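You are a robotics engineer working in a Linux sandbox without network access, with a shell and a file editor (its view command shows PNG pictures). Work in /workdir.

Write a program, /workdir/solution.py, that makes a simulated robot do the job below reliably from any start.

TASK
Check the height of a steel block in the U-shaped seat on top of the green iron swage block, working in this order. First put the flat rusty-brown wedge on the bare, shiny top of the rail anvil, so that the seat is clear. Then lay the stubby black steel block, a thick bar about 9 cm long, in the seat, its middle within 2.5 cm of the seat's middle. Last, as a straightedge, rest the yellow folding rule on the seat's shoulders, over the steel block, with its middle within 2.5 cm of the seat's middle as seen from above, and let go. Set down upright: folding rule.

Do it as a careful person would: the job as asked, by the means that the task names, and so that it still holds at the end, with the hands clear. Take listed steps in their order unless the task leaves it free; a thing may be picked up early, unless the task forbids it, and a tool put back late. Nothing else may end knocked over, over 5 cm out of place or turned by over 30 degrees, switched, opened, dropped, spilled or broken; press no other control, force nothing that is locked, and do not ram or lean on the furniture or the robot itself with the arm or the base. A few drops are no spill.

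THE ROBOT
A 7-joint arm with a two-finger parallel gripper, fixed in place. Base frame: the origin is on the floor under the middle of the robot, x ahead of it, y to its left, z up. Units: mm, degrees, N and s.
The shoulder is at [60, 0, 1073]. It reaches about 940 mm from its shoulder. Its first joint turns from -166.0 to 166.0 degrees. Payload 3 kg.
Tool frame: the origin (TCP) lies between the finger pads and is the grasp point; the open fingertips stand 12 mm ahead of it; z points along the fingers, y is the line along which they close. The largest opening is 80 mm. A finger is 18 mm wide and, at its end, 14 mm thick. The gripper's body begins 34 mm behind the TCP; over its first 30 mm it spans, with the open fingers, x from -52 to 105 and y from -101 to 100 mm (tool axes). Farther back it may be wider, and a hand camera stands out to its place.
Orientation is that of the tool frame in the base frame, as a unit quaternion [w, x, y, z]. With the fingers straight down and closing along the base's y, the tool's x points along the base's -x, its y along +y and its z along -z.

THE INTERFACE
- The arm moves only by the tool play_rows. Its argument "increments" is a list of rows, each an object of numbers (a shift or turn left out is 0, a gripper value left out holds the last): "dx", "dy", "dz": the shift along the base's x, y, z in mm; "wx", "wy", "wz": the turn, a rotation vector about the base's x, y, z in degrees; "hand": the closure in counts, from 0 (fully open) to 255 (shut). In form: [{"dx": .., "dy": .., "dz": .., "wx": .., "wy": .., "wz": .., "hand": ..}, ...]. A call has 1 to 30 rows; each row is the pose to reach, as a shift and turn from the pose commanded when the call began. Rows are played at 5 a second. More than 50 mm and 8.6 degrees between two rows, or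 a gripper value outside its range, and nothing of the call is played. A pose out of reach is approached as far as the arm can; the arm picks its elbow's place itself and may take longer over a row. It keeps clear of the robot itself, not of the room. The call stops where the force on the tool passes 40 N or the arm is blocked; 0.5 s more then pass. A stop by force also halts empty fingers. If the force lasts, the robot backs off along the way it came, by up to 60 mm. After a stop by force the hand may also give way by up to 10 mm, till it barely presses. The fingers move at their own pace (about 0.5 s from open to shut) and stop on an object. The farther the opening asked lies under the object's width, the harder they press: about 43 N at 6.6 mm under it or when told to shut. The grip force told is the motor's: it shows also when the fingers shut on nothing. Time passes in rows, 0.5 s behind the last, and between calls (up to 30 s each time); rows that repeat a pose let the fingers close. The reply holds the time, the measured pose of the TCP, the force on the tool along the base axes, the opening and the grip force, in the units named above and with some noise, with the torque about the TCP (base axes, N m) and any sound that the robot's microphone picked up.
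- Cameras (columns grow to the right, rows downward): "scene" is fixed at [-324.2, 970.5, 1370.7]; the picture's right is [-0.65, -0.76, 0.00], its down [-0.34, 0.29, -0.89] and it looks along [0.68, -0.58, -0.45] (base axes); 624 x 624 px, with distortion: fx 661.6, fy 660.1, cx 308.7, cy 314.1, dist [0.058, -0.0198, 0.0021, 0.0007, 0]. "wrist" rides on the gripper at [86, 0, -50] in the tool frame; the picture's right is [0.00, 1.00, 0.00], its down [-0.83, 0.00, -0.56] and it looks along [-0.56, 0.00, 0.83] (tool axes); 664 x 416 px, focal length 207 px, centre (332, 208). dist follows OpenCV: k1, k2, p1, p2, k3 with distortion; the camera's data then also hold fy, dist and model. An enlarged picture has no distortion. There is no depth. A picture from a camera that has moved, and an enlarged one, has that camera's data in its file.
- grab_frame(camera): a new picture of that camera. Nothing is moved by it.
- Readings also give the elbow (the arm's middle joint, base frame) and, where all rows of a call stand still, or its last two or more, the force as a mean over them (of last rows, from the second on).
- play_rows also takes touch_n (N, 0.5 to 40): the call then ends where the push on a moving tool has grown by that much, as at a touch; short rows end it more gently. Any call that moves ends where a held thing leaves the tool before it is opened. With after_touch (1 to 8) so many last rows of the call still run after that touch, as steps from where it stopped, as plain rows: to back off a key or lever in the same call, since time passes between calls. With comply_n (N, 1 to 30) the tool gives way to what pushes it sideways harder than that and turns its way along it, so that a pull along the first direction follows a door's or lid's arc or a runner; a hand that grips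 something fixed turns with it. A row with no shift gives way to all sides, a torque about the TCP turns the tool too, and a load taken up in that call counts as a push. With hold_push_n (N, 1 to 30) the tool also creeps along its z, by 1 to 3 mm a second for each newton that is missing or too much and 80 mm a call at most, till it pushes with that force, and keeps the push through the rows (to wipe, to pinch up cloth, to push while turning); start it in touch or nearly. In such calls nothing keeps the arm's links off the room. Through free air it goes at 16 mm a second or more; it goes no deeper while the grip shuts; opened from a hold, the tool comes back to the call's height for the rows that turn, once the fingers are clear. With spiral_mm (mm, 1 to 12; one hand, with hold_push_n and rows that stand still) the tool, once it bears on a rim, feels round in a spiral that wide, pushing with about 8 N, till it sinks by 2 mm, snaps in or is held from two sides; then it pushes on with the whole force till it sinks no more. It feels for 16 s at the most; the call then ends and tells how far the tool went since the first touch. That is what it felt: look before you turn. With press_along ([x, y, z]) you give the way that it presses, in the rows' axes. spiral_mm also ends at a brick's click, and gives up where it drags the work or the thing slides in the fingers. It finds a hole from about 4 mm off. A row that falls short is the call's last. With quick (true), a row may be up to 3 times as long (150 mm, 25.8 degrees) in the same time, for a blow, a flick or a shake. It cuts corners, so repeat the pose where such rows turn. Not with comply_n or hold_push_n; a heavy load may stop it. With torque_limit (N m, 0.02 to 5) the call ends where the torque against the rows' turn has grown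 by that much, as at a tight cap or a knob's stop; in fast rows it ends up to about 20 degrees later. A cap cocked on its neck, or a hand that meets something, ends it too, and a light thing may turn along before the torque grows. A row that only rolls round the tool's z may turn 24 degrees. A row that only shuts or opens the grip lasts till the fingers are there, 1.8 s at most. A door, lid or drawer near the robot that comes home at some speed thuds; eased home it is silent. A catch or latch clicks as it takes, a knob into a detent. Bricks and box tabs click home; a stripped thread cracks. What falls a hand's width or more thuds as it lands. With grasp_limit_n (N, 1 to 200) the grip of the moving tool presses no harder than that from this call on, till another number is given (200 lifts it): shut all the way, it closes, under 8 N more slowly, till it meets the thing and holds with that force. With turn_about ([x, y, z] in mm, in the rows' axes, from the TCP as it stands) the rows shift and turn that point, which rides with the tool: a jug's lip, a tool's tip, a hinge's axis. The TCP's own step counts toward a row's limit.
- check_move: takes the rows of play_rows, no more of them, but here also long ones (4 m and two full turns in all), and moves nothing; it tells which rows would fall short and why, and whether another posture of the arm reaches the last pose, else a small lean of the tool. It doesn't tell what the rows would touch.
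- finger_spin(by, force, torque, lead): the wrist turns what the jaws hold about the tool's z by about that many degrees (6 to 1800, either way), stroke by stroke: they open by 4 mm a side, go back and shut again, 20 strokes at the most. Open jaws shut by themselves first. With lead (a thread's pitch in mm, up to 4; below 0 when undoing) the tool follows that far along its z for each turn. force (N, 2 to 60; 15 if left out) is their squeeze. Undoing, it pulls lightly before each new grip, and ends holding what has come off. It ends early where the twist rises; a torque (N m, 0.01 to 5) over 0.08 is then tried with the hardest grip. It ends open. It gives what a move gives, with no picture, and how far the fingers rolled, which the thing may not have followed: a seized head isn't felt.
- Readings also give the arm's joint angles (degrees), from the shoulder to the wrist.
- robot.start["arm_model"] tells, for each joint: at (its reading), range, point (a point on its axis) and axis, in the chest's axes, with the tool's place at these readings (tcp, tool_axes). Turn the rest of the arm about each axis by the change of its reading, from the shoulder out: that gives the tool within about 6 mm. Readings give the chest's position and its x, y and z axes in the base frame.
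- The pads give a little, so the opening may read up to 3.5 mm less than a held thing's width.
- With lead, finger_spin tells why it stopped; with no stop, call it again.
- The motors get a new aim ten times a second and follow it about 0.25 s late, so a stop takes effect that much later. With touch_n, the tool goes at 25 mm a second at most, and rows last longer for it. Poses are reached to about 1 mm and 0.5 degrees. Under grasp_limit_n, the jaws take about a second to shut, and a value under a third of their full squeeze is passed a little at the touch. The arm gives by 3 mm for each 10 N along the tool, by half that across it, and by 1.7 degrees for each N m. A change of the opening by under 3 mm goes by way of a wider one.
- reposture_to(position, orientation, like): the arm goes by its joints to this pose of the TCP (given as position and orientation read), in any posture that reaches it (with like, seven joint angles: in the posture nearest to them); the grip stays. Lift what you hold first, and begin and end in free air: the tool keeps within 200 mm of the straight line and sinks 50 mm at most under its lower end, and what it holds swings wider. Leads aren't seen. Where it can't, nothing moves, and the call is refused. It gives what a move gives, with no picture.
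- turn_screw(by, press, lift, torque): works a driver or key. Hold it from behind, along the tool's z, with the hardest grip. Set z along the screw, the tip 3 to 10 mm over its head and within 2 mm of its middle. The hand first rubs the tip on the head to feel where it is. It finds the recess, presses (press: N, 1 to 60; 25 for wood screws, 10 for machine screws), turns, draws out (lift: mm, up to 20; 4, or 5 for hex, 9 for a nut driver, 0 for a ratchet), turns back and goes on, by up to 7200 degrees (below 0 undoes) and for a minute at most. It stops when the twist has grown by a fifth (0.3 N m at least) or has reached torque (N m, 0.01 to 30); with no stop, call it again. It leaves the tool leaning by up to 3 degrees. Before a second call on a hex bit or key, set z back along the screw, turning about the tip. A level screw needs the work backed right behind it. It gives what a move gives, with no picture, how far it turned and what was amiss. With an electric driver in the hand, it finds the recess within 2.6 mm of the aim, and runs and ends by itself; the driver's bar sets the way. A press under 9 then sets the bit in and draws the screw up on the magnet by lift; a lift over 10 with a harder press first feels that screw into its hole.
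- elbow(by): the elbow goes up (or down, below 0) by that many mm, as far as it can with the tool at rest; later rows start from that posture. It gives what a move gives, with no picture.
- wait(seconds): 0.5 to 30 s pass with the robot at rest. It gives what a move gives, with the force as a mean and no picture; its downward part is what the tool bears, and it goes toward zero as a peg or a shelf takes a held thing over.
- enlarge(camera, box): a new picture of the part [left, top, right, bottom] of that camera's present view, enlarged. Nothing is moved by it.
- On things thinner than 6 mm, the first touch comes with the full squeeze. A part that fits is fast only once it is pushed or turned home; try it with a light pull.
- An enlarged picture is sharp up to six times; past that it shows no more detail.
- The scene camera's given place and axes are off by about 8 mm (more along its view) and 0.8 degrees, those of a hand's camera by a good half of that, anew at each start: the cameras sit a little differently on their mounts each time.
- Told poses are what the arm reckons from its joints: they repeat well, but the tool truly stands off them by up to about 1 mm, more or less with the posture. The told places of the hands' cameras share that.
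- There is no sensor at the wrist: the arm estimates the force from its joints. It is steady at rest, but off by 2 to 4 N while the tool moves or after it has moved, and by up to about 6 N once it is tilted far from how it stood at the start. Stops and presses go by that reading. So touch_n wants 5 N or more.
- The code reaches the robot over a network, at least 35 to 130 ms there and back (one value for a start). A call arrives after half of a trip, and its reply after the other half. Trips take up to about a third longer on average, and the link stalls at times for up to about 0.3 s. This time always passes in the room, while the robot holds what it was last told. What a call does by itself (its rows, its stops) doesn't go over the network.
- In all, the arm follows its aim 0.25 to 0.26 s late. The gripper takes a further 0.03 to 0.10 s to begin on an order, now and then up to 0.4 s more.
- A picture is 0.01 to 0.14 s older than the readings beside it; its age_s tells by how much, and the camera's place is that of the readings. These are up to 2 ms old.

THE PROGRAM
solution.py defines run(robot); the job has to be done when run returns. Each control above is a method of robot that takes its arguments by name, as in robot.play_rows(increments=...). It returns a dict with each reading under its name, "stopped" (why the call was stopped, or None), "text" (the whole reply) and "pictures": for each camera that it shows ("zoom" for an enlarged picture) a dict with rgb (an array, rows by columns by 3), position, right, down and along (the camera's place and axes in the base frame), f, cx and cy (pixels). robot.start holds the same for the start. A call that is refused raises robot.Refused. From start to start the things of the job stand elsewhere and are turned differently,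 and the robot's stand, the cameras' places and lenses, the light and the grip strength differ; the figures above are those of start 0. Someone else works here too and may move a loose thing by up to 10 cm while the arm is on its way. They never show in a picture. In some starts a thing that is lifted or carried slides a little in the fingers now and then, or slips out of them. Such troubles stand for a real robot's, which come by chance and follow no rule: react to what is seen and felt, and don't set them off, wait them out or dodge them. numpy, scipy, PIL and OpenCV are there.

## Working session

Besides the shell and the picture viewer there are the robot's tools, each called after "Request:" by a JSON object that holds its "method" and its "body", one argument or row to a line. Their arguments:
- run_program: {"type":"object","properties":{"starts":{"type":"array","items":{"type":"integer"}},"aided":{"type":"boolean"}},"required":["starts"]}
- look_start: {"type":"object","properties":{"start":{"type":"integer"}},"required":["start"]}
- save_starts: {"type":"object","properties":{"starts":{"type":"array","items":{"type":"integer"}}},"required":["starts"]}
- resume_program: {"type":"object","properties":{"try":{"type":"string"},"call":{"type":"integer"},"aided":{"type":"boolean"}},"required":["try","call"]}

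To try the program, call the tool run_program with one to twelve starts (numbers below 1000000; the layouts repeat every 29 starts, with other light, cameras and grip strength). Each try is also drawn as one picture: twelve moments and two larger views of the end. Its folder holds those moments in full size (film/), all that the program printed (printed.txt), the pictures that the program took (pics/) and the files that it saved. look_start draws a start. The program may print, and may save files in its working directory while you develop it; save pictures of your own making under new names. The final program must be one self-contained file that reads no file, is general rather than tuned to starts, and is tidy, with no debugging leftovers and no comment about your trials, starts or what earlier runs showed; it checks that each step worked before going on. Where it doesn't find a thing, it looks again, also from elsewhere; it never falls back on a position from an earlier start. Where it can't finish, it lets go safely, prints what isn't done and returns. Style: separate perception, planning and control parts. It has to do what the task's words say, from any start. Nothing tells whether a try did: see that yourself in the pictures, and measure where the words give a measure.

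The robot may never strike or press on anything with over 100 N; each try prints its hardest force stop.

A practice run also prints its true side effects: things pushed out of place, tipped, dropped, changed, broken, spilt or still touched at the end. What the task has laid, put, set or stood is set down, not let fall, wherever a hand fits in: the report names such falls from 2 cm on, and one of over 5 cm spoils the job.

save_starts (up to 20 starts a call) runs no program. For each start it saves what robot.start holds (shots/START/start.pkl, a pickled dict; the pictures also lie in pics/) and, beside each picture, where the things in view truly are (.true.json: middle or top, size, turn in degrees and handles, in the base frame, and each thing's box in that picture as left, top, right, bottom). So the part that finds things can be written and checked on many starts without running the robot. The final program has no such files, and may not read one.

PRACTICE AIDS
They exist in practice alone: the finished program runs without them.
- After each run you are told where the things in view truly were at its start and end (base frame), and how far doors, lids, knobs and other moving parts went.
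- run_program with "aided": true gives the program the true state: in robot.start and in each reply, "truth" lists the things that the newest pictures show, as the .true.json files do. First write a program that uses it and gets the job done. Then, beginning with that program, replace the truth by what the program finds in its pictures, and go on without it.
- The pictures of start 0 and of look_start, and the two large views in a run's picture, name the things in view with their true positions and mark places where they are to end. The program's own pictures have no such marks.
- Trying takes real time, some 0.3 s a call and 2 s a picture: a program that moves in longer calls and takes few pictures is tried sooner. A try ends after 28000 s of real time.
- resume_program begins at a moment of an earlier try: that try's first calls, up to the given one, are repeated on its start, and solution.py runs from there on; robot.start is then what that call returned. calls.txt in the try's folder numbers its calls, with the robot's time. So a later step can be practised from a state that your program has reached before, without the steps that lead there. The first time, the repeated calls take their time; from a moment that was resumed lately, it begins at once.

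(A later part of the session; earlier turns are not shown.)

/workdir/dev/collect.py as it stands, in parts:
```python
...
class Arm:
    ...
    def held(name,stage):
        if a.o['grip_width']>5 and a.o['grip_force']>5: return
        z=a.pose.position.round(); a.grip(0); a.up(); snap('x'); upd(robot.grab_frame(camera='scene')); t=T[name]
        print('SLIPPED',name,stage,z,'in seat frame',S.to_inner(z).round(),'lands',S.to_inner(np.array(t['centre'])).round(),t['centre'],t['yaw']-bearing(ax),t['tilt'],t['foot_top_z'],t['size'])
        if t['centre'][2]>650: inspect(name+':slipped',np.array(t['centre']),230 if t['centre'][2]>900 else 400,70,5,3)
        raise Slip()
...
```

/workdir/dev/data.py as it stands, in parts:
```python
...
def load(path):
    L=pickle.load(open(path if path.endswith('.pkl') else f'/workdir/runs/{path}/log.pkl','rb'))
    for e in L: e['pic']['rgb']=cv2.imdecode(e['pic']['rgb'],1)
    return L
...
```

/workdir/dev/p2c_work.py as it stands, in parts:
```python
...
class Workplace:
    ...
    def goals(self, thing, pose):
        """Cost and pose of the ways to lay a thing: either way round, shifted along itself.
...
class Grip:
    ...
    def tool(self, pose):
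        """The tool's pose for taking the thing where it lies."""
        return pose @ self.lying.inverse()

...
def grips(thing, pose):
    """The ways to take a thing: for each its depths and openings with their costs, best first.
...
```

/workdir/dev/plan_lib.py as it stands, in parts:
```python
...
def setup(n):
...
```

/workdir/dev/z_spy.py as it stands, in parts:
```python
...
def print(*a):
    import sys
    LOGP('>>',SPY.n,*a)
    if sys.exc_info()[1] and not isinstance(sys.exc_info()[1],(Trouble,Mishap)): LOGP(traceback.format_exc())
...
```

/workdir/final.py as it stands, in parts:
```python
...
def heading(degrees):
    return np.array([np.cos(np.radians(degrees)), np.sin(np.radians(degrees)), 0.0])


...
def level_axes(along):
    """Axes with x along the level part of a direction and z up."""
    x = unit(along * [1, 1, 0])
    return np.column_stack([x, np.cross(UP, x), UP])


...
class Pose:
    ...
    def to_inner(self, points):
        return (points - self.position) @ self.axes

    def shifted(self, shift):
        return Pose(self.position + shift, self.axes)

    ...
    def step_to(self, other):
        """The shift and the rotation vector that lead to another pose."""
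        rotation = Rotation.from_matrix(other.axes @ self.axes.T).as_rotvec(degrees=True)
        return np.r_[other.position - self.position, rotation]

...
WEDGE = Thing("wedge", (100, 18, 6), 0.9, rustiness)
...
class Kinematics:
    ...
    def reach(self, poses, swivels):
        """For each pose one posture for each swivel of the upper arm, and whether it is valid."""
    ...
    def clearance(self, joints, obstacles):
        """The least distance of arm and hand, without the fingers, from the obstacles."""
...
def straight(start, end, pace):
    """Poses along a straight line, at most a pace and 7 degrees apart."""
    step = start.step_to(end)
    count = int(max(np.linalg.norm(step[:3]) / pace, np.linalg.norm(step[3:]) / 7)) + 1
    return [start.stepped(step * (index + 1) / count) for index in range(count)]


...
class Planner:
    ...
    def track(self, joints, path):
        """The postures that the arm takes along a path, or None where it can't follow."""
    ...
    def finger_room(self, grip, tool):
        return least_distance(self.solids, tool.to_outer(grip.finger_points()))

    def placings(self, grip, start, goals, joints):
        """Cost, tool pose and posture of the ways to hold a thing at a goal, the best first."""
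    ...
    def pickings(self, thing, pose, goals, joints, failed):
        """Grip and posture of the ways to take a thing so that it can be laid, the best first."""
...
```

```bash
cd /workdir && ls shots | tr '\n' ' ' && cat > dev/t13.py <<'E'
exec(open('/workdir/dev/mc.py').read().split("if __name__")[0])
n=[int(d) for d in os.listdir('/workdir/shots') if int(d)%29==27][0]
st,T,w,p=setup(n)
pose=Pose(np.array([405,732,719.]),level_axes(heading(86)))
print(n,'local',w.block.pose.to_inner(pose.position).round(),'shoulder local',w.block.pose.to_inner(p.kinematics.shoulder).round())
q=np.array(st['joint angles']); goals=w.goals(WEDGE,pose)
opts=[]
for choices in grips(WEDGE,pose):
    for cost,g in choices:
        if p.finger_room(g,g.tool(pose))>0.5: opts.append((cost,g,g.tool(pose))); break
print('finger-free',len(opts))
P,valid=p.kinematics.reach([t for *_,t in opts],p.SWIVELS)
room=p.kinematics.clearance(P,p.solids)
print('reachable',valid.sum(),'with room',(valid&(room>3)).sum(),'best room',room[valid].max())
for i in np.argsort(-np.where(valid,room,-999))[:12]:
    c,g,t=opts[i//9]
    hover=t.shifted(-70*t.axes[:,2]); ps=p.track(P[i],straight(t,hover,35))
    print('room %.0f'%room[i],'z',(t.axes[:,2]@w.block.pose.axes).round(2),'skew',g.held.step_to(g.lying)[3:].round(),'off',g.held.position.round(),'q',P[i].round(),'hover',ps is not None,'place',len(p.placings(g,t,goals,P[i])))
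print('pickings',len(p.pickings(WEDGE,pose,goals,q,[])))
E
cd dev && sed -i '1i import os' t13.py && python3 t13.py; python3 - <<'E'
import pickle
L=pickle.load(open('/workdir/dev/landings.pkl','rb')); print(type(L),len(L)); print(L[:2] if isinstance(L,list) else list(L.items())[:1])
E
cat dropsim.py | head -70
```

```text
0 1 10 101 11 12 13 14 15 16 17 18 19 2 3 4 5 6 7 8 9 99 <class 'dict'> 4
[('A0', [(np.float64(0.8333333333333334), np.float64(0.05), array([-0.07971328, -2.62181752, 33.09093159]), array([[ 7.33389361e-01, -6.79091234e-01, -3.12272456e-02],
       [ 6.79422159e-01,  7.33747593e-01, -1.84226405e-05],
       [ 2.29254269e-02, -2.12029716e-02,  9.99512310e-01]]), 'top'), (np.float64(0.8333333333333334), np.float64(0.05), array([-9.94932758, -1.66076722, 32.78420632]), array([[ 7.13381971e-01, -7.00088872e-01, -3.10118311e-02],
       [ 7.00419663e-01,  7.13731196e-01, -2.74343121e-04],
       [ 2.23261759e-02, -2.15255849e-02,  9.99518980e-01]]), 'top'), (np.float64(0.8333333333333334), np.float64(0.05), array([ -1.60296598, -13.77736924,   4.4152125 ]), array([[-4.34750426e-04, -9.87320760e-01, -1.58737294e-01],
       [ 9.99997288e-01, -6.60717141e-05, -2.32784157e-03],
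       [ 2.28783826e-03, -1.58737876e-01,  9.87318111e-01]]), 'top'), (np.float64(0.8333333333333334), np.float64(0.05), array([-3.20438887, -4.95105071,  4.76755703]), array([[ 7.81426432e-04, -9.79674794e-01,  2.00590847e-01],
       [ 9.99998801e-01,  4.97378248e-04, -1.46645058e-03],
       [ 1.33687514e-03,  2.00591752e-01,  9.79674008e-01]]), 'top'), (np.float64(0.8333333333333334), np.float64(0.05), array([ -13.67847364, -230.1725442 , -271.01529521]), array([[-2.68139438e-01,  1.25364641e-06, -9.63380113e-01],
       [-9.63380113e-01, -2.67431672e-06,  2.68139438e-01],
       [-2.24023150e-06,  1.00000000e+00,  1.92482780e-06]]), 'bench'), (np.float64(0.8333333333333334), np.float64(0.05), array([ 6.35945818, 20.48026706,  8.78095582]), array([[ 8.41258910e-04, -6.43870329e-01, -7.65134166e-01],
       [ 9.99998146e-01, -7.83535581e-04,  1.75884534e-03],
       [-1.73197817e-03, -7.65134227e-01,  6.43868476e-01]]), 'top'), (np.float64(0.8333333333333334), np.float64(0.05), array([ -2.39135266, -11.70752966,   4.35795638]), array([[-1.34417676e-04, -9.94762069e-01,  1.02217451e-01],
       [ 9.99996052e-01, -4.20614842e-04, -2.77833718e-03],
       [ 2.80677862e-03,  1.02216674e-01,  9.94758198e-01]]), 'top'), (np.float64(0.8333333333333334), np.float64(0.05), array([3.59274689, 7.0495187 , 8.28889869]), array([[ 0.05877949, -0.73983277, -0.67021821],
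       [ 0.99827017,  0.0427016 ,  0.04041335],
       [-0.00127973, -0.67143432,  0.74106296]]), 'top'), (np.float64(0.8333333333333334), np.float64(0.05), array([ -10.69445342, -218.84791078, -277.00437201]), array([[-1.59381968e-01, -9.87216991e-01,  8.86508505e-19],
       [-9.87216991e-01,  1.59381968e-01, -1.06153936e-19],
       [-3.64965011e-20, -8.92095282e-19, -1.00000000e+00]]), 'bench'), (np.float64(0.8333333333333334), np.float64(0.05), array([-8.68388691,  3.85878383,  7.75242042]), array([[-8.49181582e-04, -8.08250995e-01,  5.88837505e-01],
       [ 9.99998447e-01,  2.23115667e-04,  1.74838341e-03],
       [-1.54451150e-03,  5.88838075e-01,  8.08249550e-01]]), 'top'), (np.float64(0.8333333333333334), np.float64(0.05), array([-4.23709108,  4.14683679, 32.93336146]), array([[ 7.98632723e-01, -6.01007480e-01, -3.12375081e-02],
       [ 6.01299819e-01,  7.99023483e-01, -4.41185381e-05],
       [ 2.49860181e-02, -1.87478735e-02,  9.99511989e-01]]), 'top'), (np.float64(0.8333333333333334), np.float64(0.05), array([-2.28372773, -8.89229639,  4.37433916]), array([[-9.26746135e-05, -9.97749059e-01,  6.70582389e-02],
       [ 9.99997229e-01, -2.50210141e-04, -2.34083952e-03],
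       [ 2.35234908e-03,  6.70578362e-02,  9.97746317e-01]]), 'top'), (np.float64(0.8333333333333334), np.float64(0.05), array([-2.49215942, -5.07612468,  4.24318933]), array([[ 1.75025589e-04, -9.90346008e-01,  1.38617290e-01],
       [ 9.99999279e-01,  8.68303096e-06, -1.20061688e-03],
       [ 1.18782251e-03,  1.38617400e-01,  9.90345296e-01]]), 'top'), (np.float64(0.8333333333333334), np.float64(0.05), array([ 6.71610214,  6.77844088, 33.30762939]), array([[ 0.71369598, -0.69971257, -0.03225457],
       [ 0.70010751,  0.71403615,  0.00135936],
       [ 0.02207977, -0.02355184,  0.99947876]]), 'top'), (np.float64(0.8333333333333334), np.float64(0.05), array([ -46.69084847, -245.89051365, -277.00437201]), array([[ 2.20021690e-01,  9.75494980e-01, -1.77628857e-18],
       [-9.75494980e-01,  2.20021690e-01, -4.48325406e-19],
       [-4.65171701e-20,  1.83140190e-18,  1.00000000e+00]]), 'bench'), (np.float64(0.8333333333333334), np.float64(0.05), array([-2.49312323, 22.96701771,  4.21344435]), array([[-2.99015207e-04, -9.90443230e-01,  1.37920696e-01],
       [ 9.99997463e-01,  1.17401662e-05,  2.25232634e-03],
       [-2.23242059e-03,  1.37921020e-01,  9.90440714e-01]]), 'top'), (np.float64(0.8333333333333334), np.float64(0.05), array([-1.77188941, -6.36305684, 33.01111206]), array([[ 7.87119345e-01, -6.16007741e-01, -3.12665922e-02],
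       [ 6.16311392e-01,  7.87502545e-01,  9.45285462e-05],
       [ 2.45642906e-02, -1.93443622e-02,  9.99511076e-01]]), 'top'), (np.float64(0.8333333333333334), np.float64(0.05), array([-2.47878621, -3.82752444,  4.22519723]), array([[ 4.17637898e-04, -9.90625883e-01,  1.36602288e-01],
       [ 9.99998631e-01,  1.94972155e-04, -1.64340485e-03],
       [ 1.60136574e-03,  1.36602787e-01,  9.90624608e-01]]), 'top'), (np.float64(0.8333333333333334), np.float64(0.05), array([ 7.28319103, -7.44923157,  9.17181855]), array([[-0.02120137, -0.55726325, -0.83006516],
       [ 0.99977401, -0.01052483, -0.01847021],
       [ 0.00155648, -0.83026917,  0.55736046]]), 'top'), (np.float64(0.8333333333333334), np.float64(0.05), array([-1.57890961, -1.55330019,  4.43634901]), array([[ 6.29422989e-04, -9.87185561e-01, -1.59575287e-01],
       [ 9.99998527e-01,  8.76143180e-04, -1.47575378e-03],
       [ 1.59665362e-03, -1.59574123e-01,  9.87184658e-01]]), 'top'), (np.float64(0.8333333333333334), np.float64(0.05), array([ -73.84529452, -149.22968493, -269.25425421]), array([[-2.76140612e-01, -9.61117240e-01,  1.18369897e-04],
       [-9.49646270e-01,  2.72863831e-01,  1.54004196e-01],
       [-1.48048387e-01,  4.24144036e-02, -9.88070187e-01]]), 'bench'), (np.float64(0.8333333333333334), np.float64(0.05), array([-2.1391289 , -1.07333535,  4.48491472]), array([[-4.61471051e-04, -9.99752837e-01,  2.22272931e-02],
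       [ 9.99999144e-01, -4.34149218e-04,  1.23401190e-03],
       [-1.22405693e-03,  2.22278435e-02,  9.99752182e-01]]), 'top'), (np.float64(0.8333333333333334), np.float64(0.05), array([  29.83434676, -167.16426757, -277.01536626]), array([[-9.50878246e-01,  3.09565117e-01,  3.89046888e-10],
       [-3.09565117e-01, -9.50878246e-01, -1.18128889e-09],
       [ 4.25038905e-12, -1.24369726e-09,  1.00000000e+00]]), 'bench'), (np.float64(0.8333333333333334), np.float64(0.05), array([   4.60693772,   99.12526857, -262.01536627]), array([[-9.80156187e-01, -4.83895934e-09, -1.98226762e-01],
       [-1.98226762e-01,  2.39268199e-08,  9.80156187e-01],
       [ 8.32667268e-17,  1.00000000e+00, -2.44112318e-08]]), 'plate'), (np.float64(0.0), np.float64(0.30714285714285716), array([14.00940746,  1.79889939, 33.26237961]), array([[ 8.49976806e-01, -5.24677119e-01, -4.74694687e-02],
       [ 5.25309102e-01,  8.50910902e-01,  9.91630281e-04],
       [ 3.98720027e-02, -2.57790067e-02,  9.98872197e-01]]), 'top'), (np.float64(0.0), np.float64(0.30714285714285716), array([-2.48995879, -7.62547542,  4.25318821]), array([[ 3.11329832e-04, -9.90340725e-01,  1.38654793e-01],
       [ 9.99998189e-01,  4.80101383e-05, -1.90244323e-03],
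       [ 1.87741017e-03,  1.38655134e-01,  9.90338947e-01]]), 'top'), (np.float64(0.0), np.float64(0.30714285714285716), array([  26.56171521, -159.10473266, -270.82264261]), array([[-7.47080159e-01, -6.64733935e-01,  1.77253365e-04],
       [-6.56627124e-01,  7.38010555e-01,  1.55503187e-01],
       [-1.03499060e-01,  1.16056956e-01, -9.87835375e-01]]), 'bench'), (np.float64(0.0), np.float64(0.30714285714285716), array([ -61.91605957,  275.67956416, -620.36997157]), array([[-0.30359188,  0.7129275 , -0.63211261],
       [-0.95069416, -0.18255155,  0.25071009],
       [ 0.06334499,  0.67705932,  0.73319717]]), 'floor'), (np.float64(0.0), np.float64(0.30714285714285716), array([ 1.31723437,  7.22114109, 33.03955398]), array([[ 0.93821759, -0.34455214, -0.0321181 ],
       [ 0.34477548,  0.93868395,  0.00152123],
       [ 0.0296246 , -0.01250078,  0.99948292]]), 'top'), (np.float64(0.0), np.float64(0.30714285714285716), array([ 1.0454772 ,  2.7432682 , 33.10140426]), array([[ 8.22095220e-01, -5.68486290e-01, -3.13494279e-02],
       [ 5.68773009e-01,  8.22494490e-01,  2.78487279e-04],
       [ 2.56264155e-02, -1.80596515e-02,  9.99508447e-01]]), 'top'), (np.float64(0.0), np.float64(0.30714285714285716), array([-3.07486586, -2.58913793, 32.99611889]), array([[ 8.81339275e-01, -4.71446321e-01, -3.12961384e-02],
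       [ 4.71676204e-01,  8.81771828e-01, -4.22162498e-05],
       [ 2.76159559e-02, -1.47244369e-02,  9.99510155e-01]]), 'top'), (np.float64(0.0), np.float64(0.30714285714285716), array([ 1.59424066,  0.19311441, 33.13658579]), array([[ 8.25456737e-01, -5.63612045e-01, -3.10264208e-02],
       [ 5.63882205e-01,  8.25855227e-01, -5.11997156e-05],
       [ 2.56521886e-02, -1.74529834e-02,  9.99518563e-01]]), 'top'), (np.float64(0.0), np.float64(0.30714285714285716), array([-2.48975864, 15.07446816,  4.23314812]), array([[-3.32078411e-04, -9.90415816e-01,  1.38117346e-01],
       [ 9.99997602e-01, -2.99188690e-05,  2.18977198e-03],
       [-2.16465249e-03,  1.38117742e-01,  9.90413451e-01]]), 'top'), (np.float64(0.0), np.float64(0.30714285714285716), array([3.38468777, 2.71270973, 8.00589119]), array([[ 0.02901733,  0.77982557,  0.62532397],
       [ 0.99957783, -0.02355767, -0.01700592],
       [ 0.00146952,  0.62555344, -0.78017993]]), 'top'), (np.float64(0.0), np.float64(0.30714285714285716), array([  63.4187067 , -227.43426636, -277.01536627]), array([[-4.08890690e-01, -9.12583368e-01, -2.45147300e-10],
       [-9.12583368e-01,  4.08890690e-01,  1.74256583e-10],
       [-5.87852107e-11,  2.94969243e-10, -1.00000000e+00]]), 'bench'), (np.float64(0.0), np.float64(0.30714285714285716), array([-3.29647294,  3.57910676, 32.96302245]), array([[ 7.78765603e-01, -6.26534957e-01, -3.12743277e-02],
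       [ 6.26843029e-01,  7.79145566e-01,  5.93292809e-05],
       [ 2.43300819e-02, -1.96502979e-02,  9.99510837e-01]]), 'top'), (np.float64(0.0), np.float64(0.30714285714285716), array([-1.41087959,  2.23551844, 33.04776547]), array([[ 8.98931010e-01, -4.36959047e-01, -3.14615571e-02],
       [ 4.37186678e-01,  8.99370697e-01,  3.97281117e-04],
       [ 2.81220069e-02, -1.41117019e-02,  9.99504884e-01]]), 'top'), (np.float64(0.0), np.float64(0.30714285714285716), array([ 4.75039754, -6.36152345, 33.23549771]), array([[ 8.98118386e-01, -4.38662435e-01, -3.09617891e-02],
       [ 4.38870296e-01,  8.98550419e-01, -9.14899211e-05],
       [ 2.78608618e-02, -1.35060408e-02,  9.99520565e-01]]), 'top'), (np.float64(0.0), np.float64(0.30714285714285716), array([-8.75063717,  3.23963378, 32.41786295]), array([[ 0.93967395, -0.340689  , -0.03072247],
       [ 0.34080341,  0.94013323, -0.00159367],
       [ 0.02942616, -0.00897279,  0.99952668]]), 'top'), (np.float64(0.0), np.float64(0.30714285714285716), array([ 8.00909701, -0.10783747, 33.12053803]), array([[ 0.89168356, -0.45157861, -0.0312599 ],
       [ 0.4518791 ,  0.89207439,  0.0029255 ],
       [ 0.02656506, -0.01673432,  0.99950701]]), 'top'), (np.float64(0.0), np.float64(0.30714285714285716), array([-7.54220142,  4.66298447, 31.90358142]), array([[ 0.94635045, -0.32166143, -0.03089891],
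       [ 0.32170775,  0.94683219, -0.0035962 ],
       [ 0.03041285, -0.00653715,  0.99951605]]), 'top'), (np.float64(0.0), np.float64(0.30714285714285716), array([ 2.41270637,  6.37235049, 33.13154165]), array([[ 8.91600812e-01, -4.51713784e-01, -3.16646412e-02],
       [ 4.51944374e-01,  8.92046110e-01,  1.40445249e-04],
       [ 2.81828790e-02, -1.44358776e-02,  9.99498540e-01]]), 'top'), (np.float64(0.0), np.float64(0.30714285714285716), array([-9.9513047 ,  2.55361526, 32.7035147 ]), array([[ 0.93777697, -0.345869  , -0.03080559],
       [ 0.34600103,  0.93823348, -0.00110638],
       [ 0.0292855 , -0.00962123,  0.99952478]]), 'top'), (np.float64(0.0), np.float64(0.30714285714285716), array([ 1.20891967, -4.52998283, 33.12034382]), array([[ 9.15545003e-01, -4.01007505e-01, -3.11500824e-02],
       [ 4.01198580e-01,  9.15991093e-01, -1.26728029e-04],
       [ 2.85840170e-02, -1.23813436e-02,  9.99514710e-01]]), 'top'), (np.float64(0.0), np.float64(0.30714285714285716), array([ 2.17180249, 10.15445359, 32.86099197]), array([[ 0.98601919, -0.16377366, -0.03073006],
       [ 0.16376786,  0.98649515, -0.00272294],
       [ 0.030761  , -0.00234773,  0.99952401]]), 'top'), (np.float64(0.0), np.float64(0.30714285714285716), array([-0.53278786,  1.96303647, 32.78800005]), array([[ 0.98829175, -0.14943783, -0.03078559],
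       [ 0.14942103,  0.98876953, -0.00285864],
       [ 0.03086704, -0.00177484,  0.99952192]]), 'top'), (np.float64(0.0), np.float64(0.30714285714285716), array([ 2.61459855,  4.99779975, 33.09390614]), array([[ 0.89424229, -0.44641499, -0.03231692],
       [ 0.44669125,  0.89468691,  0.00150224],
       [ 0.0282429 , -0.01577905,  0.99947654]]), 'top'), (np.float64(0.0), np.float64(0.30714285714285716), array([-10.16195548,   2.33027826,  31.67694733]), array([[ 0.95627957, -0.29086189, -0.0304755 ],
       [ 0.29091369,  0.95674515, -0.0028182 ],
       [ 0.02997699, -0.00617075,  0.99953154]]), 'top'), (np.float64(0.0), np.float64(0.30714285714285716), array([ 7.47618649, -5.58668764, 33.26835014]), array([[ 0.97300156, -0.22872182, -0.03089169],
       [ 0.22879041,  0.97347478, -0.00134316],
       [ 0.03037949, -0.00576082,  0.99952184]]), 'top'), (np.float64(0.0), np.float64(0.30714285714285716), array([ 5.69088383,  8.12990668, 33.21316862]), array([[ 0.98134956, -0.18972554, -0.03093957],
       [ 0.18977246,  0.98182704, -0.00143963],
       [ 0.03065044, -0.0044587 ,  0.99952022]]), 'top'), (np.float64(0.0), np.float64(0.30714285714285716), array([-4.60148961, 10.2732164 , 32.90320692]), array([[ 0.97818827, -0.20527184, -0.03179912],
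       [ 0.20543108,  0.97866995,  0.00178932],
       [ 0.03075354, -0.00828282,  0.99949268]]), 'top'), (np.float64(0.0), np.float64(0.30714285714285716), array([-2.81274166,  5.73611238, 32.71744669]), array([[ 0.96109883, -0.27447054, -0.03090252],
       [ 0.27456702,  0.96156727, -0.00116012],
       [ 0.03003327, -0.00736982,  0.99952173]]), 'top'), (np.float64(0.0), np.float64(0.30714285714285716), array([-11.69292883,  10.20398293,  31.5656596 ]), array([[ 0.98451074, -0.17238296, -0.03198008],
       [ 0.1725888 ,  0.98498675,  0.00377083],
       [ 0.03084993, -0.00923183,  0.99948139]]), 'top'), (np.float64(0.0), np.float64(0.30714285714285716), array([ 3.23332788,  3.89564213, 32.09125802]), array([[ 0.98392767, -0.17589226, -0.03079384],
< truncated lines 109-843 >
...   [ 5.21795912e-02,  9.98637717e-01, -1.13186166e-18],
       [-5.95071575e-21,  1.13371661e-18,  1.00000000e+00]]), 'top'), (np.float64(0.9375), np.float64(0.05625), array([ 224.12632038,    1.45423698, -137.00742001]), array([[ 9.99162530e-01, -4.09174514e-02,  2.87466968e-05],
       [ 4.09174615e-02,  9.99162283e-01, -7.01964913e-04],
       [-2.50891159e-18,  7.02553280e-04,  9.99999753e-01]]), 'top'), (np.float64(0.9375), np.float64(0.05625), array([ 232.60979019,   -0.50645667, -137.004372  ]), array([[ 9.94908668e-01, -1.00780664e-01,  6.03865076e-11],
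       [ 1.00780664e-01,  9.94908668e-01,  6.27223036e-12],
       [-6.07111794e-11, -1.54504023e-13,  1.00000000e+00]]), 'top'), (np.float64(0.9375), np.float64(0.05625), array([ 216.34697839,    8.52470839, -137.00437201]), array([[ 9.95719785e-01,  9.24235304e-02, -7.71042146e-12],
       [-9.24235304e-02,  9.95719785e-01, -8.60580036e-11],
       [-2.76365312e-13,  8.64022812e-11,  1.00000000e+00]]), 'top'), (np.float64(0.9375), np.float64(0.05625), array([ 228.27274932,  -12.78223543, -137.01533574]), array([[ 9.99014912e-01,  4.43757393e-02, -3.99540256e-07],
       [-4.43757393e-02,  9.99014912e-01, -4.90997509e-06],
       [ 1.81262899e-07,  4.92286822e-06,  1.00000000e+00]]), 'top'), (np.float64(0.9375), np.float64(0.05625), array([ 231.80000788,   10.03067229, -137.0152634 ]), array([[ 9.99133764e-01, -4.16139536e-02, -1.61414753e-06],
       [ 4.16139536e-02,  9.99133764e-01, -8.61435297e-07],
       [ 1.64859702e-06,  7.93518030e-07,  1.00000000e+00]]), 'top'), (np.float64(0.9375), np.float64(0.05625), array([ 213.68309552,   -2.59057152, -137.00185778]), array([[ 9.99015517e-01, -4.43621168e-02,  3.75647031e-06],
       [ 4.43621170e-02,  9.99015513e-01, -8.45940722e-05],
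       [ 1.13523591e-18,  8.46774357e-05,  9.99999996e-01]]), 'top'), (np.float64(0.9375), np.float64(0.05625), array([ 206.06264165,    0.34029519, -137.00109303]), array([[ 9.99709618e-01, -2.40973158e-02,  1.48590985e-19],
       [ 2.40973158e-02,  9.99709618e-01, -1.78039475e-18],
       [-1.05645102e-19,  1.78345840e-18,  1.00000000e+00]]), 'top'), (np.float64(0.9375), np.float64(0.05625), array([ 212.78208316,    2.01106027, -137.00437201]), array([[ 9.99714491e-01, -2.38942936e-02, -5.99702609e-11],
       [ 2.38942936e-02,  9.99714491e-01, -1.12310998e-12],
       [ 5.99799747e-11, -3.10157700e-13,  1.00000000e+00]]), 'top'), (np.float64(0.9375), np.float64(0.05625), array([ 221.56428867,   10.27046423, -137.00437201]), array([[ 9.99908927e-01, -1.34958429e-02,  1.11660939e-13],
       [ 1.34958429e-02,  9.99908927e-01, -1.54296757e-12],
       [-9.08271219e-14,  1.54433400e-12,  1.00000000e+00]]), 'top'), (np.float64(0.9375), np.float64(0.05625), array([ 213.49884747,    4.21984801, -137.01497129]), array([[ 9.99728555e-01,  2.32984141e-02,  6.55142924e-06],
       [-2.32984141e-02,  9.99728555e-01,  5.21020500e-07],
       [-6.53751194e-06, -6.73516983e-07,  1.00000000e+00]]), 'top'), (np.float64(0.9375), np.float64(0.05625), array([ 218.52573074,   12.80447156, -137.01535121]), array([[ 9.90269603e-01, -1.39162186e-01, -3.17342656e-07],
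       [ 1.39162186e-01,  9.90269603e-01,  9.54973453e-07],
       [ 1.81358593e-07, -9.89843279e-07,  1.00000000e+00]]), 'top'), (np.float64(0.9375), np.float64(0.05625), array([ 219.65242261,    4.72333248, -137.00109303]), array([[ 9.99933678e-01, -1.15169625e-02,  5.43278543e-20],
       [ 1.15169625e-02,  9.99933678e-01, -2.61090188e-18],
       [-2.42545920e-20,  2.61135441e-18,  1.00000000e+00]]), 'top'), (np.float64(0.9375), np.float64(0.05625), array([ 221.72411552,   -0.52384203, -137.00043589]), array([[ 9.99884969e-01,  1.51673494e-02, -1.29313791e-05],
       [-1.51673494e-02,  9.99884969e-01,  1.96157310e-07],
       [ 1.29328668e-05,  8.03000469e-19,  1.00000000e+00]]), 'top'), (np.float64(0.9375), np.float64(0.05625), array([ 212.60254829,    1.92503782, -137.00437201]), array([[ 9.99070185e-01,  4.31134048e-02, -1.28433765e-13],
       [-4.31134048e-02,  9.99070185e-01,  5.14437503e-15],
       [ 1.28536137e-13,  3.97625192e-16,  1.00000000e+00]]), 'top'), (np.float64(0.9375), np.float64(0.05625), array([ 2.18311729e+02, -8.87916728e-02, -1.37004372e+02]), array([[ 9.99928966e-01, -1.19190405e-02, -1.62428653e-14],
       [ 1.19190405e-02,  9.99928966e-01,  9.78483526e-14],
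       [ 1.50754531e-14, -9.80350014e-14,  1.00000000e+00]]), 'top'), (np.float64(0.9375), np.float64(0.05625), array([ 215.17478609,   -2.01130647, -137.01536689]), array([[ 9.92781521e-01, -1.19936864e-01, -6.44939231e-09],
       [ 1.19936864e-01,  9.92781521e-01,  6.25436344e-08],
       [-1.09844985e-09, -6.28656844e-08,  1.00000000e+00]]), 'top'), (np.float64(0.9375), np.float64(0.05625), array([ 223.04359508,   -5.91873069, -137.01538349]), array([[ 9.99750287e-01, -2.23464361e-02, -2.77090241e-07],
       [ 2.23464361e-02,  9.99750287e-01,  4.90358468e-08],
       [ 2.75925272e-07, -5.52155813e-08,  1.00000000e+00]]), 'top'), (np.float64(0.9375), np.float64(0.05625), array([ 211.96277656,   -5.17414224, -137.00109303]), array([[ 9.99428563e-01, -3.38015759e-02,  7.98281561e-20],
       [ 3.38015759e-02,  9.99428563e-01, -9.89256554e-19],
       [-4.63441089e-20,  9.91389574e-19,  1.00000000e+00]]), 'top'), (np.float64(0.9375), np.float64(0.05625), array([ 213.78638146,   -3.34436319, -137.00109303]), array([[ 9.99838963e-01, -1.79456947e-02, -1.96270238e-20],
       [ 1.79456947e-02,  9.99838963e-01, -2.40822228e-18],
       [ 6.28410848e-20,  2.40748224e-18,  1.00000000e+00]]), 'top'), (np.float64(0.9375), np.float64(0.05625), array([ 210.98388941,    0.8904319 , -137.00437201]), array([[ 9.99994725e-01,  3.24798513e-03,  1.03977355e-14],
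       [-3.24798513e-03,  9.99994725e-01, -1.66341630e-15],
       [-1.04030834e-14,  1.62963583e-15,  1.00000000e+00]]), 'top'), (np.float64(0.9375), np.float64(0.05625), array([ 226.2830586 ,   -2.55583262, -137.00437201]), array([[ 9.99440405e-01,  3.34496102e-02, -1.29341162e-12],
       [-3.34496102e-02,  9.99440405e-01,  4.23590071e-14],
       [ 1.29410472e-12,  9.28811116e-16,  1.00000000e+00]]), 'top'), (np.float64(0.9375), np.float64(0.05625), array([ 226.71395446,    7.67594826, -137.01537256]), array([[ 9.96810098e-01, -7.98099515e-02,  1.03604537e-07],
       [ 7.98099515e-02,  9.96810098e-01, -2.86898820e-08],
       [-1.00984311e-07,  3.68670372e-08,  1.00000000e+00]]), 'top'), (np.float64(0.9375), np.float64(0.05625), array([ 217.58175532,    1.72984718, -137.015378  ]), array([[ 9.99990837e-01, -4.28081205e-03,  1.81086872e-07],
       [ 4.28081205e-03,  9.99990837e-01,  4.40843007e-09],
       [-1.81104084e-07, -3.63319082e-09,  1.00000000e+00]]), 'top'), (np.float64(0.9375), np.float64(0.05625), array([ 215.68412197,    2.1889132 , -137.00109303]), array([[ 9.99833381e-01, -1.82540224e-02,  1.88922064e-20],
       [ 1.82540224e-02,  9.99833381e-01, -3.08306675e-18],
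       [ 3.73893110e-20,  3.08289792e-18,  1.00000000e+00]]), 'top'), (np.float64(0.9375), np.float64(0.05625), array([ 218.88174525,    0.65186844, -137.0009104 ]), array([[ 9.99707402e-01, -2.41890355e-02, -5.39836104e-07],
       [ 2.41890355e-02,  9.99707402e-01,  2.23108586e-05],
       [ 2.31081176e-19, -2.23173886e-05,  1.00000000e+00]]), 'top'), (np.float64(0.9375), np.float64(0.05625), array([ 216.43807328,   -1.28098455, -137.00437201]), array([[ 9.99142374e-01,  4.14067164e-02,  4.41320576e-16],
       [-4.14067164e-02,  9.99142374e-01,  2.47216091e-16],
       [-4.30705681e-16, -2.65277708e-16,  1.00000000e+00]]), 'top'), (np.float64(0.9375), np.float64(0.05625), array([ 220.07379933,    0.86413301, -137.00437201]), array([[ 9.99838535e-01, -1.79695114e-02,  1.25459170e-15],
       [ 1.79695114e-02,  9.99838535e-01, -8.30241245e-16],
       [-1.23947010e-15,  8.52651590e-16,  1.00000000e+00]]), 'top'), (np.float64(0.9375), np.float64(0.05625), array([ 209.37486648,   -1.05325504, -137.01536593]), array([[ 9.99821245e-01, -1.89070948e-02, -4.71535032e-09],
       [ 1.89070948e-02,  9.99821245e-01, -1.28096240e-09],
       [ 4.73872670e-09,  1.19157985e-09,  1.00000000e+00]]), 'top'), (np.float64(0.9375), np.float64(0.05625), array([ 215.84225558,    0.84058003, -137.01536642]), array([[ 9.99889138e-01,  1.48899900e-02, -8.24701007e-11],
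       [-1.48899900e-02,  9.99889138e-01,  1.05516285e-09],
       [ 9.81723221e-11, -1.05381789e-09,  1.00000000e+00]]), 'top'), (np.float64(0.9375), np.float64(0.05625), array([ 218.90638168,    3.02689946, -137.00185778]), array([[ 9.99990483e-01, -4.36286913e-03,  3.69436571e-07],
       [ 4.36286914e-03,  9.99990479e-01, -8.46766298e-05],
       [-1.07811412e-19,  8.46774357e-05,  9.99999996e-01]]), 'top'), (np.float64(0.9375), np.float64(0.05625), array([ 215.17294716,   -1.10827781, -137.00109303]), array([[ 9.99608656e-01, -2.79738315e-02,  8.50863597e-20],
       [ 2.79738315e-02,  9.99608656e-01, -2.40225887e-18],
       [-1.78526769e-20,  2.40369895e-18,  1.00000000e+00]]), 'top'), (np.float64(0.9375), np.float64(0.05625), array([ 215.26144168,   -1.82949629, -137.00437201]), array([[ 9.99890543e-01, -1.47953555e-02,  1.55669599e-16],
       [ 1.47953555e-02,  9.99890543e-01, -4.17261931e-15],
       [-9.39171743e-17,  4.17446578e-15,  1.00000000e+00]]), 'top'), (np.float64(0.9375), np.float64(0.05625), array([ 219.76773271,   -1.94919168, -137.00437201]), array([[ 9.99920060e-01, -1.26440922e-02, -1.48747306e-15],
       [ 1.26440922e-02,  9.99920060e-01, -3.82792599e-17],
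       [ 1.48783816e-15,  1.94684533e-17,  1.00000000e+00]]), 'top'), (np.float64(0.9375), np.float64(0.05625), array([ 2.15550057e+02,  2.07389851e-02, -1.37015366e+02]), array([[ 9.99998843e-01,  1.52130804e-03,  3.87848958e-10],
       [-1.52130804e-03,  9.99998843e-01, -1.85559374e-09],
       [-3.90671439e-10,  1.85500156e-09,  1.00000000e+00]]), 'top'), (np.float64(0.9375), np.float64(0.05625), array([ 220.76876181,   -3.66656472, -137.01536552]), array([[ 9.98537020e-01, -5.40723569e-02,  8.59085694e-09],
       [ 5.40723569e-02,  9.98537020e-01, -2.99981812e-08],
       [-6.95621633e-09,  3.04188224e-08,  1.00000000e+00]]), 'top')])]
import numpy as np, mujoco, sys
from scipy.spatial.transform import Rotation as R
S=np.array([(-155,-140),(-155,-109),(-112,-107),(-92,-100),(-80,-82),(-62,-35),(-48,18),(-42,26),(-35,29),(-29,26),(-22,13),(-13,3),(-2,-1),(10,3),(18,11),(22,26),(29,31),(38,28),(44,18),(48,-95),(56,-101),(113,-104),(113,-140)])
def prism(name,pts,w):
    v=' '.join('%g %g %g'%(x/1e3,y/1e3,z/1e3) for x,z in pts for y in(-w/2,w/2)); return f'<mesh name="{name}" vertex="{v}"/>'
def model(shape,solref=0.006,mu=0.6,damp=1):
    P=[[(-155,-140),(-155,-109),(-92,-103),(113,-103),(113,-140)],[(-92,-103),(-62,-35),(-52,0),(44,0),(48,-103)],
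       [(-52,0),(-48,18),(-42,26),(-35,29),(-29,26),(-22,13),(-10,0)],[(6,0),(18,11),(22,26),(29,31),(38,28),(44,18),(44,0)]]
    A=''.join(prism('b%d'%i,p,53) for i,p in enumerate(P))
    v=' '.join('%g %g %g'%(x/1e3,s*y/1e3,z/1e3) for x in(-180,316) for y,z in((70,-271),(70,-264),(12,-238)) for s in(-1,1))
    A+=f'<mesh name="fl" vertex="{v}"/>'
    G=''.join(f'<geom type="mesh" mesh="b{i}"/>' for i in range(4))+'<geom type="mesh" mesh="fl"/>'
    def box(x0,x1,y0,y1,z0,z1): return '<geom type="box" pos="%g %g %g" size="%g %g %g"/>'%((x0+x1)/2e3,(y0+y1)/2e3,(z0+z1)/2e3,(x1-x0)/2e3,(y1-y0)/2e3,(z1-z0)/2e3)
    G+=box(-180,316,-33,33,-178,-140)+box(-180,316,-9,9,-250,-178)+box(-225,340,-141,133,-300,-271)
    a=np.radians(43); c=np.array([np.sin(a),-np.cos(a)])*0.4
    G+=f'<geom type="box" pos="{c[0]} {c[1]} -0.33" size="1.5 0.4 0.05" euler="0 0 43"/><geom type="plane" pos="0 0 -0.985" size="5 5 1"/>'
    geom={'wedge':'type="box" size="0.05 0.009 0.003" mass="0.09"','bar':'type="cylinder" size="0.0128 0.046" euler="0 90 0" mass="0.38" condim="6" friction="%g 0.005 0.0003"'%mu,'rule':'type="box" size="0.1175 0.00825 0.017" mass="0.1"'}[shape]
    return mujoco.MjModel.from_xml_string(f'<mujoco><option timestep="0.001" cone="elliptic" integrator="implicitfast"/><default><geom solref="{solref} {damp}" friction="{mu}"/></default><asset>{A}</asset><worldbody>{G}<body><freejoint/><geom {geom}/></body></worldbody></mujoco>')
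rng=np.random.default_rng(0)
def drop(m,p,yaw,v,wz=0,kick=0.05,spin=2):
    d=mujoco.MjData(m); d.qpos[:3]=p/1e3; d.qpos[3:]=np.roll(R.from_euler('z',yaw,degrees=True).as_quat(),1)
    d.qvel[:3]=v/1e3+rng.normal(0,kick,3); d.qvel[3:]=rng.normal(0,spin,3)*[2,1,0.3]+[0,0,np.radians(wz)]
    for k in range(8):
        mujoco.mj_step(m,d,250)
        if d.qpos[2]<-0.5 or np.abs(d.qvel).max()<0.01: break
    return d.qpos[:3]*1e3,R.from_quat(np.roll(d.qpos[3:],-1)).as_matrix()
def kind(p,ax):
    if p[2]<-400: return 'floor'
    if abs(ax[2,0])>0.45: return 'steep'
    if p[2]>-150: return 'top'
    if abs(p[1])<75 and -190<p[0]<330: return 'flange'
    if abs(p[1])<135 and -225<p[0]<340: return 'plate'
    return 'bench'
def along(route,speed,step=10):
    route=np.array(route,float)
    for a,b in zip(route,route[1:]):
        T=max(np.linalg.norm((b-a)[:3])/speed,abs(b-a)[3]/35); n=max(1,int(round(max(np.linalg.norm((b-a)[:3]),abs(b-a)[3])/step)))
        for i in range(n): x=a+(b-a)*(i+.5)/n; yield x[:3],x[3],(b-a)[:3]/T,(b-a)[3]/T,np.linalg.norm((b-a)[:3])/n,T/n
def rate(shape,route,speed,N=12,detail=False):
    ms=[model(shape,s,mu) for s in (0.004,0.008,0.015) for mu in (0.4,0.9)]
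    K=('floor','steep','flange','plate','bench','top'); D=np.zeros(6); Tm=np.zeros(6); out=[]
    for p,yaw,v,wz,ds,dt in along(route,speed):
        res=[drop(ms[i%6],p+rng.normal(0,1.5,3),yaw,v,wz) for i in range(N)]; out+=[(ds,dt,*r) for r in res]
        c=np.array([sum(kind(*r)==k for r in res) for k in K])/N; D+=c*ds; Tm+=c*dt
        if detail: print(p.round(),round(yaw),c.round(2))
    return ' '.join('%s %3.0fmm/%.2fs'%x for x in zip(K,D,Tm)),out
if __name__=='__main__':
  routes={
  'A now':[(0,0,34,43),(0,0,56,43),(0,0,56,0),(130,0,56,0),(218,0,-102,0),(218,0,-137,0)],
  'A low':[(0,0,34,43),(0,0,42,43),(0,0,42,0),(130,0,42,0),(218,0,-102,0),(218,0,-137,0)],
  'A far':[(0,0,34,43),(0,0,42,43),(0,0,42,0),(218,0,42,0),(218,0,-137,0)],
  'B keep yaw':[(0,0,34,43),(0,0,42,43),(130,0,42,43),(218,0,-102,0),(218,0,-137,0)],
  'B90':[(0,0,34,43),(0,0,42,43),(0,0,42,90),(170,0,42,90),(218,0,-122,90),(218,0,-122,0),(218,0,-137,0)],
  'D diag':[(0,0,34,43),(0,0,42,43),(110,-110,42,43),(218,-110,-102,0),(218,0,-122,0),(218,0,-137,0)],
  'D diag2':[(0,0,34,43),(0,0,42,43),(130,-50,42,43),(218,0,-102,0),(218,0,-137,0)],
  'E side':[(0,0,34,43),(0,0,42,43),(0,0,42,0),(30,-190,42,0),(218,-190,-122,0),(218,0,-122,0),(218,0,-137,0)],
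  }
  for k,r in routes.items():
    for speed in (60,200): print('%-10s %3d'%(k,speed),rate('wedge',r,speed)[0],flush=True)Traceback (most recent call last):
  File "/workdir/dev/t13.py", line 3, in <module>
    n=[int(d) for d in os.listdir('/workdir/shots') if int(d)%29==27][0]
      ~~~~~~~~~~~~~~~~~~~~~~~~~~~~~~~~~~~~~~~~~~~~~~~~~~~~~~~~~~~~~~~^^^
IndexError: list index out of range
```

Request:
{"method": "save_starts", "body": {
  "starts": [3014]
}}

```text
shots/3014: start.pkl, pics/000_scene.true.json, pics/000_wrist.true.json
```

```bash
cd /workdir/dev && python3 t13.py 2>&1 | cut -c1-200 | head -30
```

```text
3014 local [ 215.  -99. -266.] shoulder local [-509.  263.   88.]
finger-free 313
reachable 678 with room 0 best room -32.00029869517061
room -32 z [ 0.2  0.1 -1. ] skew [ 5.  0. -1.] off [ 5. -0. 11.] q [ 63.  80.   0.  40.  11.  53. -28.] hover True place 36
room -32 z [ 0.2  0.1 -1. ] skew [ 5.  0. -1.] off [ 5. -0. 11.] q [ 69.  81. -15.  39.  28.  55. -33.] hover True place 36
room -32 z [ 0.2  0.1 -1. ] skew [ 5.  0. -1.] off [ 2.  0. 12.] q [ 83.  91. -60.  39.  78.  66. -41.] hover True place 27
room -32 z [ 0.2  0.1 -1. ] skew [ 5.  0. -1.] off [ 2.  0. 12.] q [ 63.  78.   0.  43.  11.  51. -29.] hover True place 27
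room -32 z [ 0.2  0.1 -1. ] skew [ 5.  0. -1.] off [ 2.  0. 12.] q [ 76.  83. -30.  41.  45.  57. -37.] hover True place 27
room -32 z [ 0.2  0.1 -1. ] skew [ 5.  0. -1.] off [ 2.  0. 12.] q [ 80.  87. -45.  39.  62.  61. -40.] hover True place 27
room -32 z [ 0.2  0.1 -1. ] skew [ 5.  0. -1.] off [ 2.  0. 12.] q [ 70.  80. -15.  42.  28.  54. -34.] hover True place 27
room -33 z [ 0.2  0.1 -1. ] skew [ 5.  0. -1.] off [-1. -0. 12.] q [ 85.  91. -60.  42.  78.  66. -43.] hover True place 27
room -33 z [ 0.2  0.1 -1. ] skew [ 5.  0. -1.] off [-1. -0. 12.] q [ 70.  78. -15.  45.  29.  52. -34.] hover True place 27
room -33 z [ 0.2  0.1 -1. ] skew [ 5.  0. -1.] off [-1. -0. 12.] q [ 81.  85. -45.  42.  62.  61. -41.] hover True place 27
room -33 z [ 0.2  0.1 -1. ] skew [-5. -0. -1.] off [ 1.  0. 12.] q [  56.   78.   15.   46.   -7.   50. -203.] hover True place 16
room -33 z [ 0.2  0.1 -1. ] skew [ 5.  0. -1.] off [-1. -0. 12.] q [ 76.  81. -30.  44.  46.  56. -38.] hover True place 27
pickings 0
```

```bash
cd /workdir && cmp solution.py runs/042_start3028/solution.py && echo "solution.py = version of batch 042" && python3 - <<'E'
import numpy as np, glob
from PIL import Image, ImageDraw
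D={3001:((585,194),(594,186),(582,191),(736,354),(735,351)),3004:((311,445),(320,445),(312,440),(306,665),(304,661)),
3006:((382,445),(396,445),(382,440),(376,665),(375,664)),3009:((485,45),(494,36),(482,42),(636,204),(634,205)),
3011:((241,515),(251,516),(240,510),(235,735),(232,734)),3017:((241,515),(250,516),(241,510),(235,735),(233,734)),
3019:((409,-347),(410,-360),(412,-352),(629,-341),(627,-338)),3022:((241,515),(249,516),(241,511),(235,735),(232,732)),
3024:((382,374),(395,374),(382,369),(376,594),(373,592)),3026:((480,-205),(481,-219),(475,-206),(700,-199),(698,-197)),
3028:((485,45),(494,36),(479,42),(636,204),(631,204))}
out=Image.new('RGB',(4*330,3*330))
for i,(k,v) in enumerate(D.items()):
    s,b,r,a,w=map(np.array,v); print(k,'bar %.0f rule %.0f wedge %.0f'%tuple(np.linalg.norm(x) for x in (b-s,r-s,w-a)), 'slips',open(f'runs/042_start{k}/printed.txt').read().count('slipped'))
    im=Image.open(sorted(glob.glob(f'runs/042_start{k}/film/*.png'))[-1]).convert('RGB').crop((120,0,520,400)).resize((330,330),Image.LANCZOS)
    ImageDraw.Draw(im).text((4,4),str(k),fill='cyan'); out.paste(im,(i%4*330,i//4*330))
out.save('ends042.png')
E
```

```text
solution.py = version of batch 042
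3001 bar 12 rule 4 wedge 3 slips 0
3004 bar 9 rule 5 wedge 4 slips 1
3006 bar 14 rule 5 wedge 1 slips 1
3009 bar 13 rule 4 wedge 2 slips 0
3011 bar 10 rule 5 wedge 3 slips 0
3017 bar 9 rule 5 wedge 2 slips 0
3019 bar 13 rule 6 wedge 4 slips 1
3022 bar 8 rule 4 wedge 4 slips 1
3024 bar 13 rule 5 wedge 4 slips 0
3026 bar 14 rule 5 wedge 3 slips 2
3028 bar 13 rule 7 wedge 5 slips 0
```

View /workdir/ends042.png

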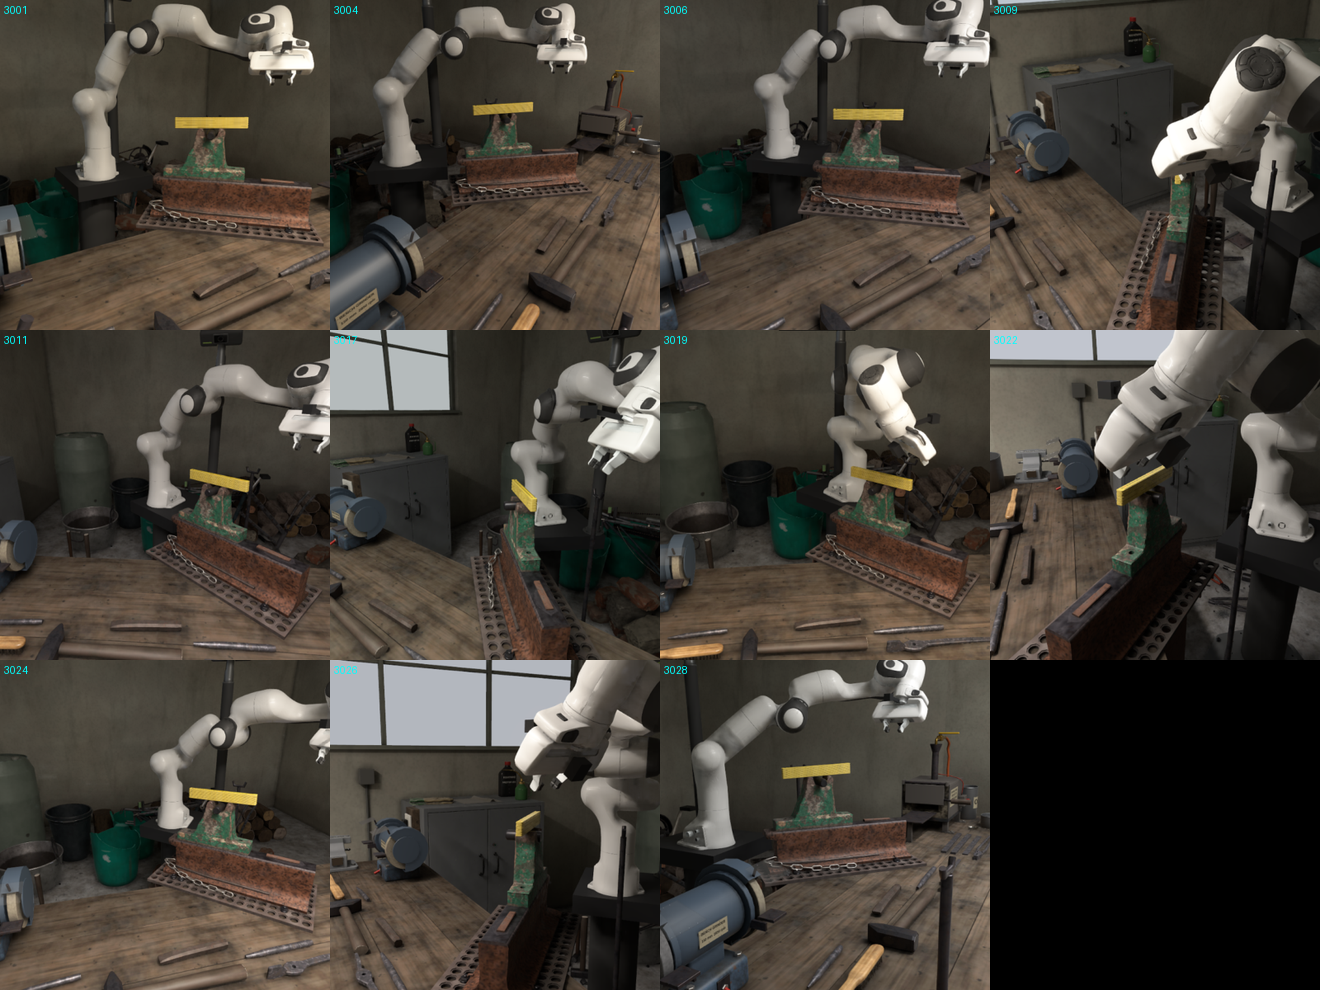

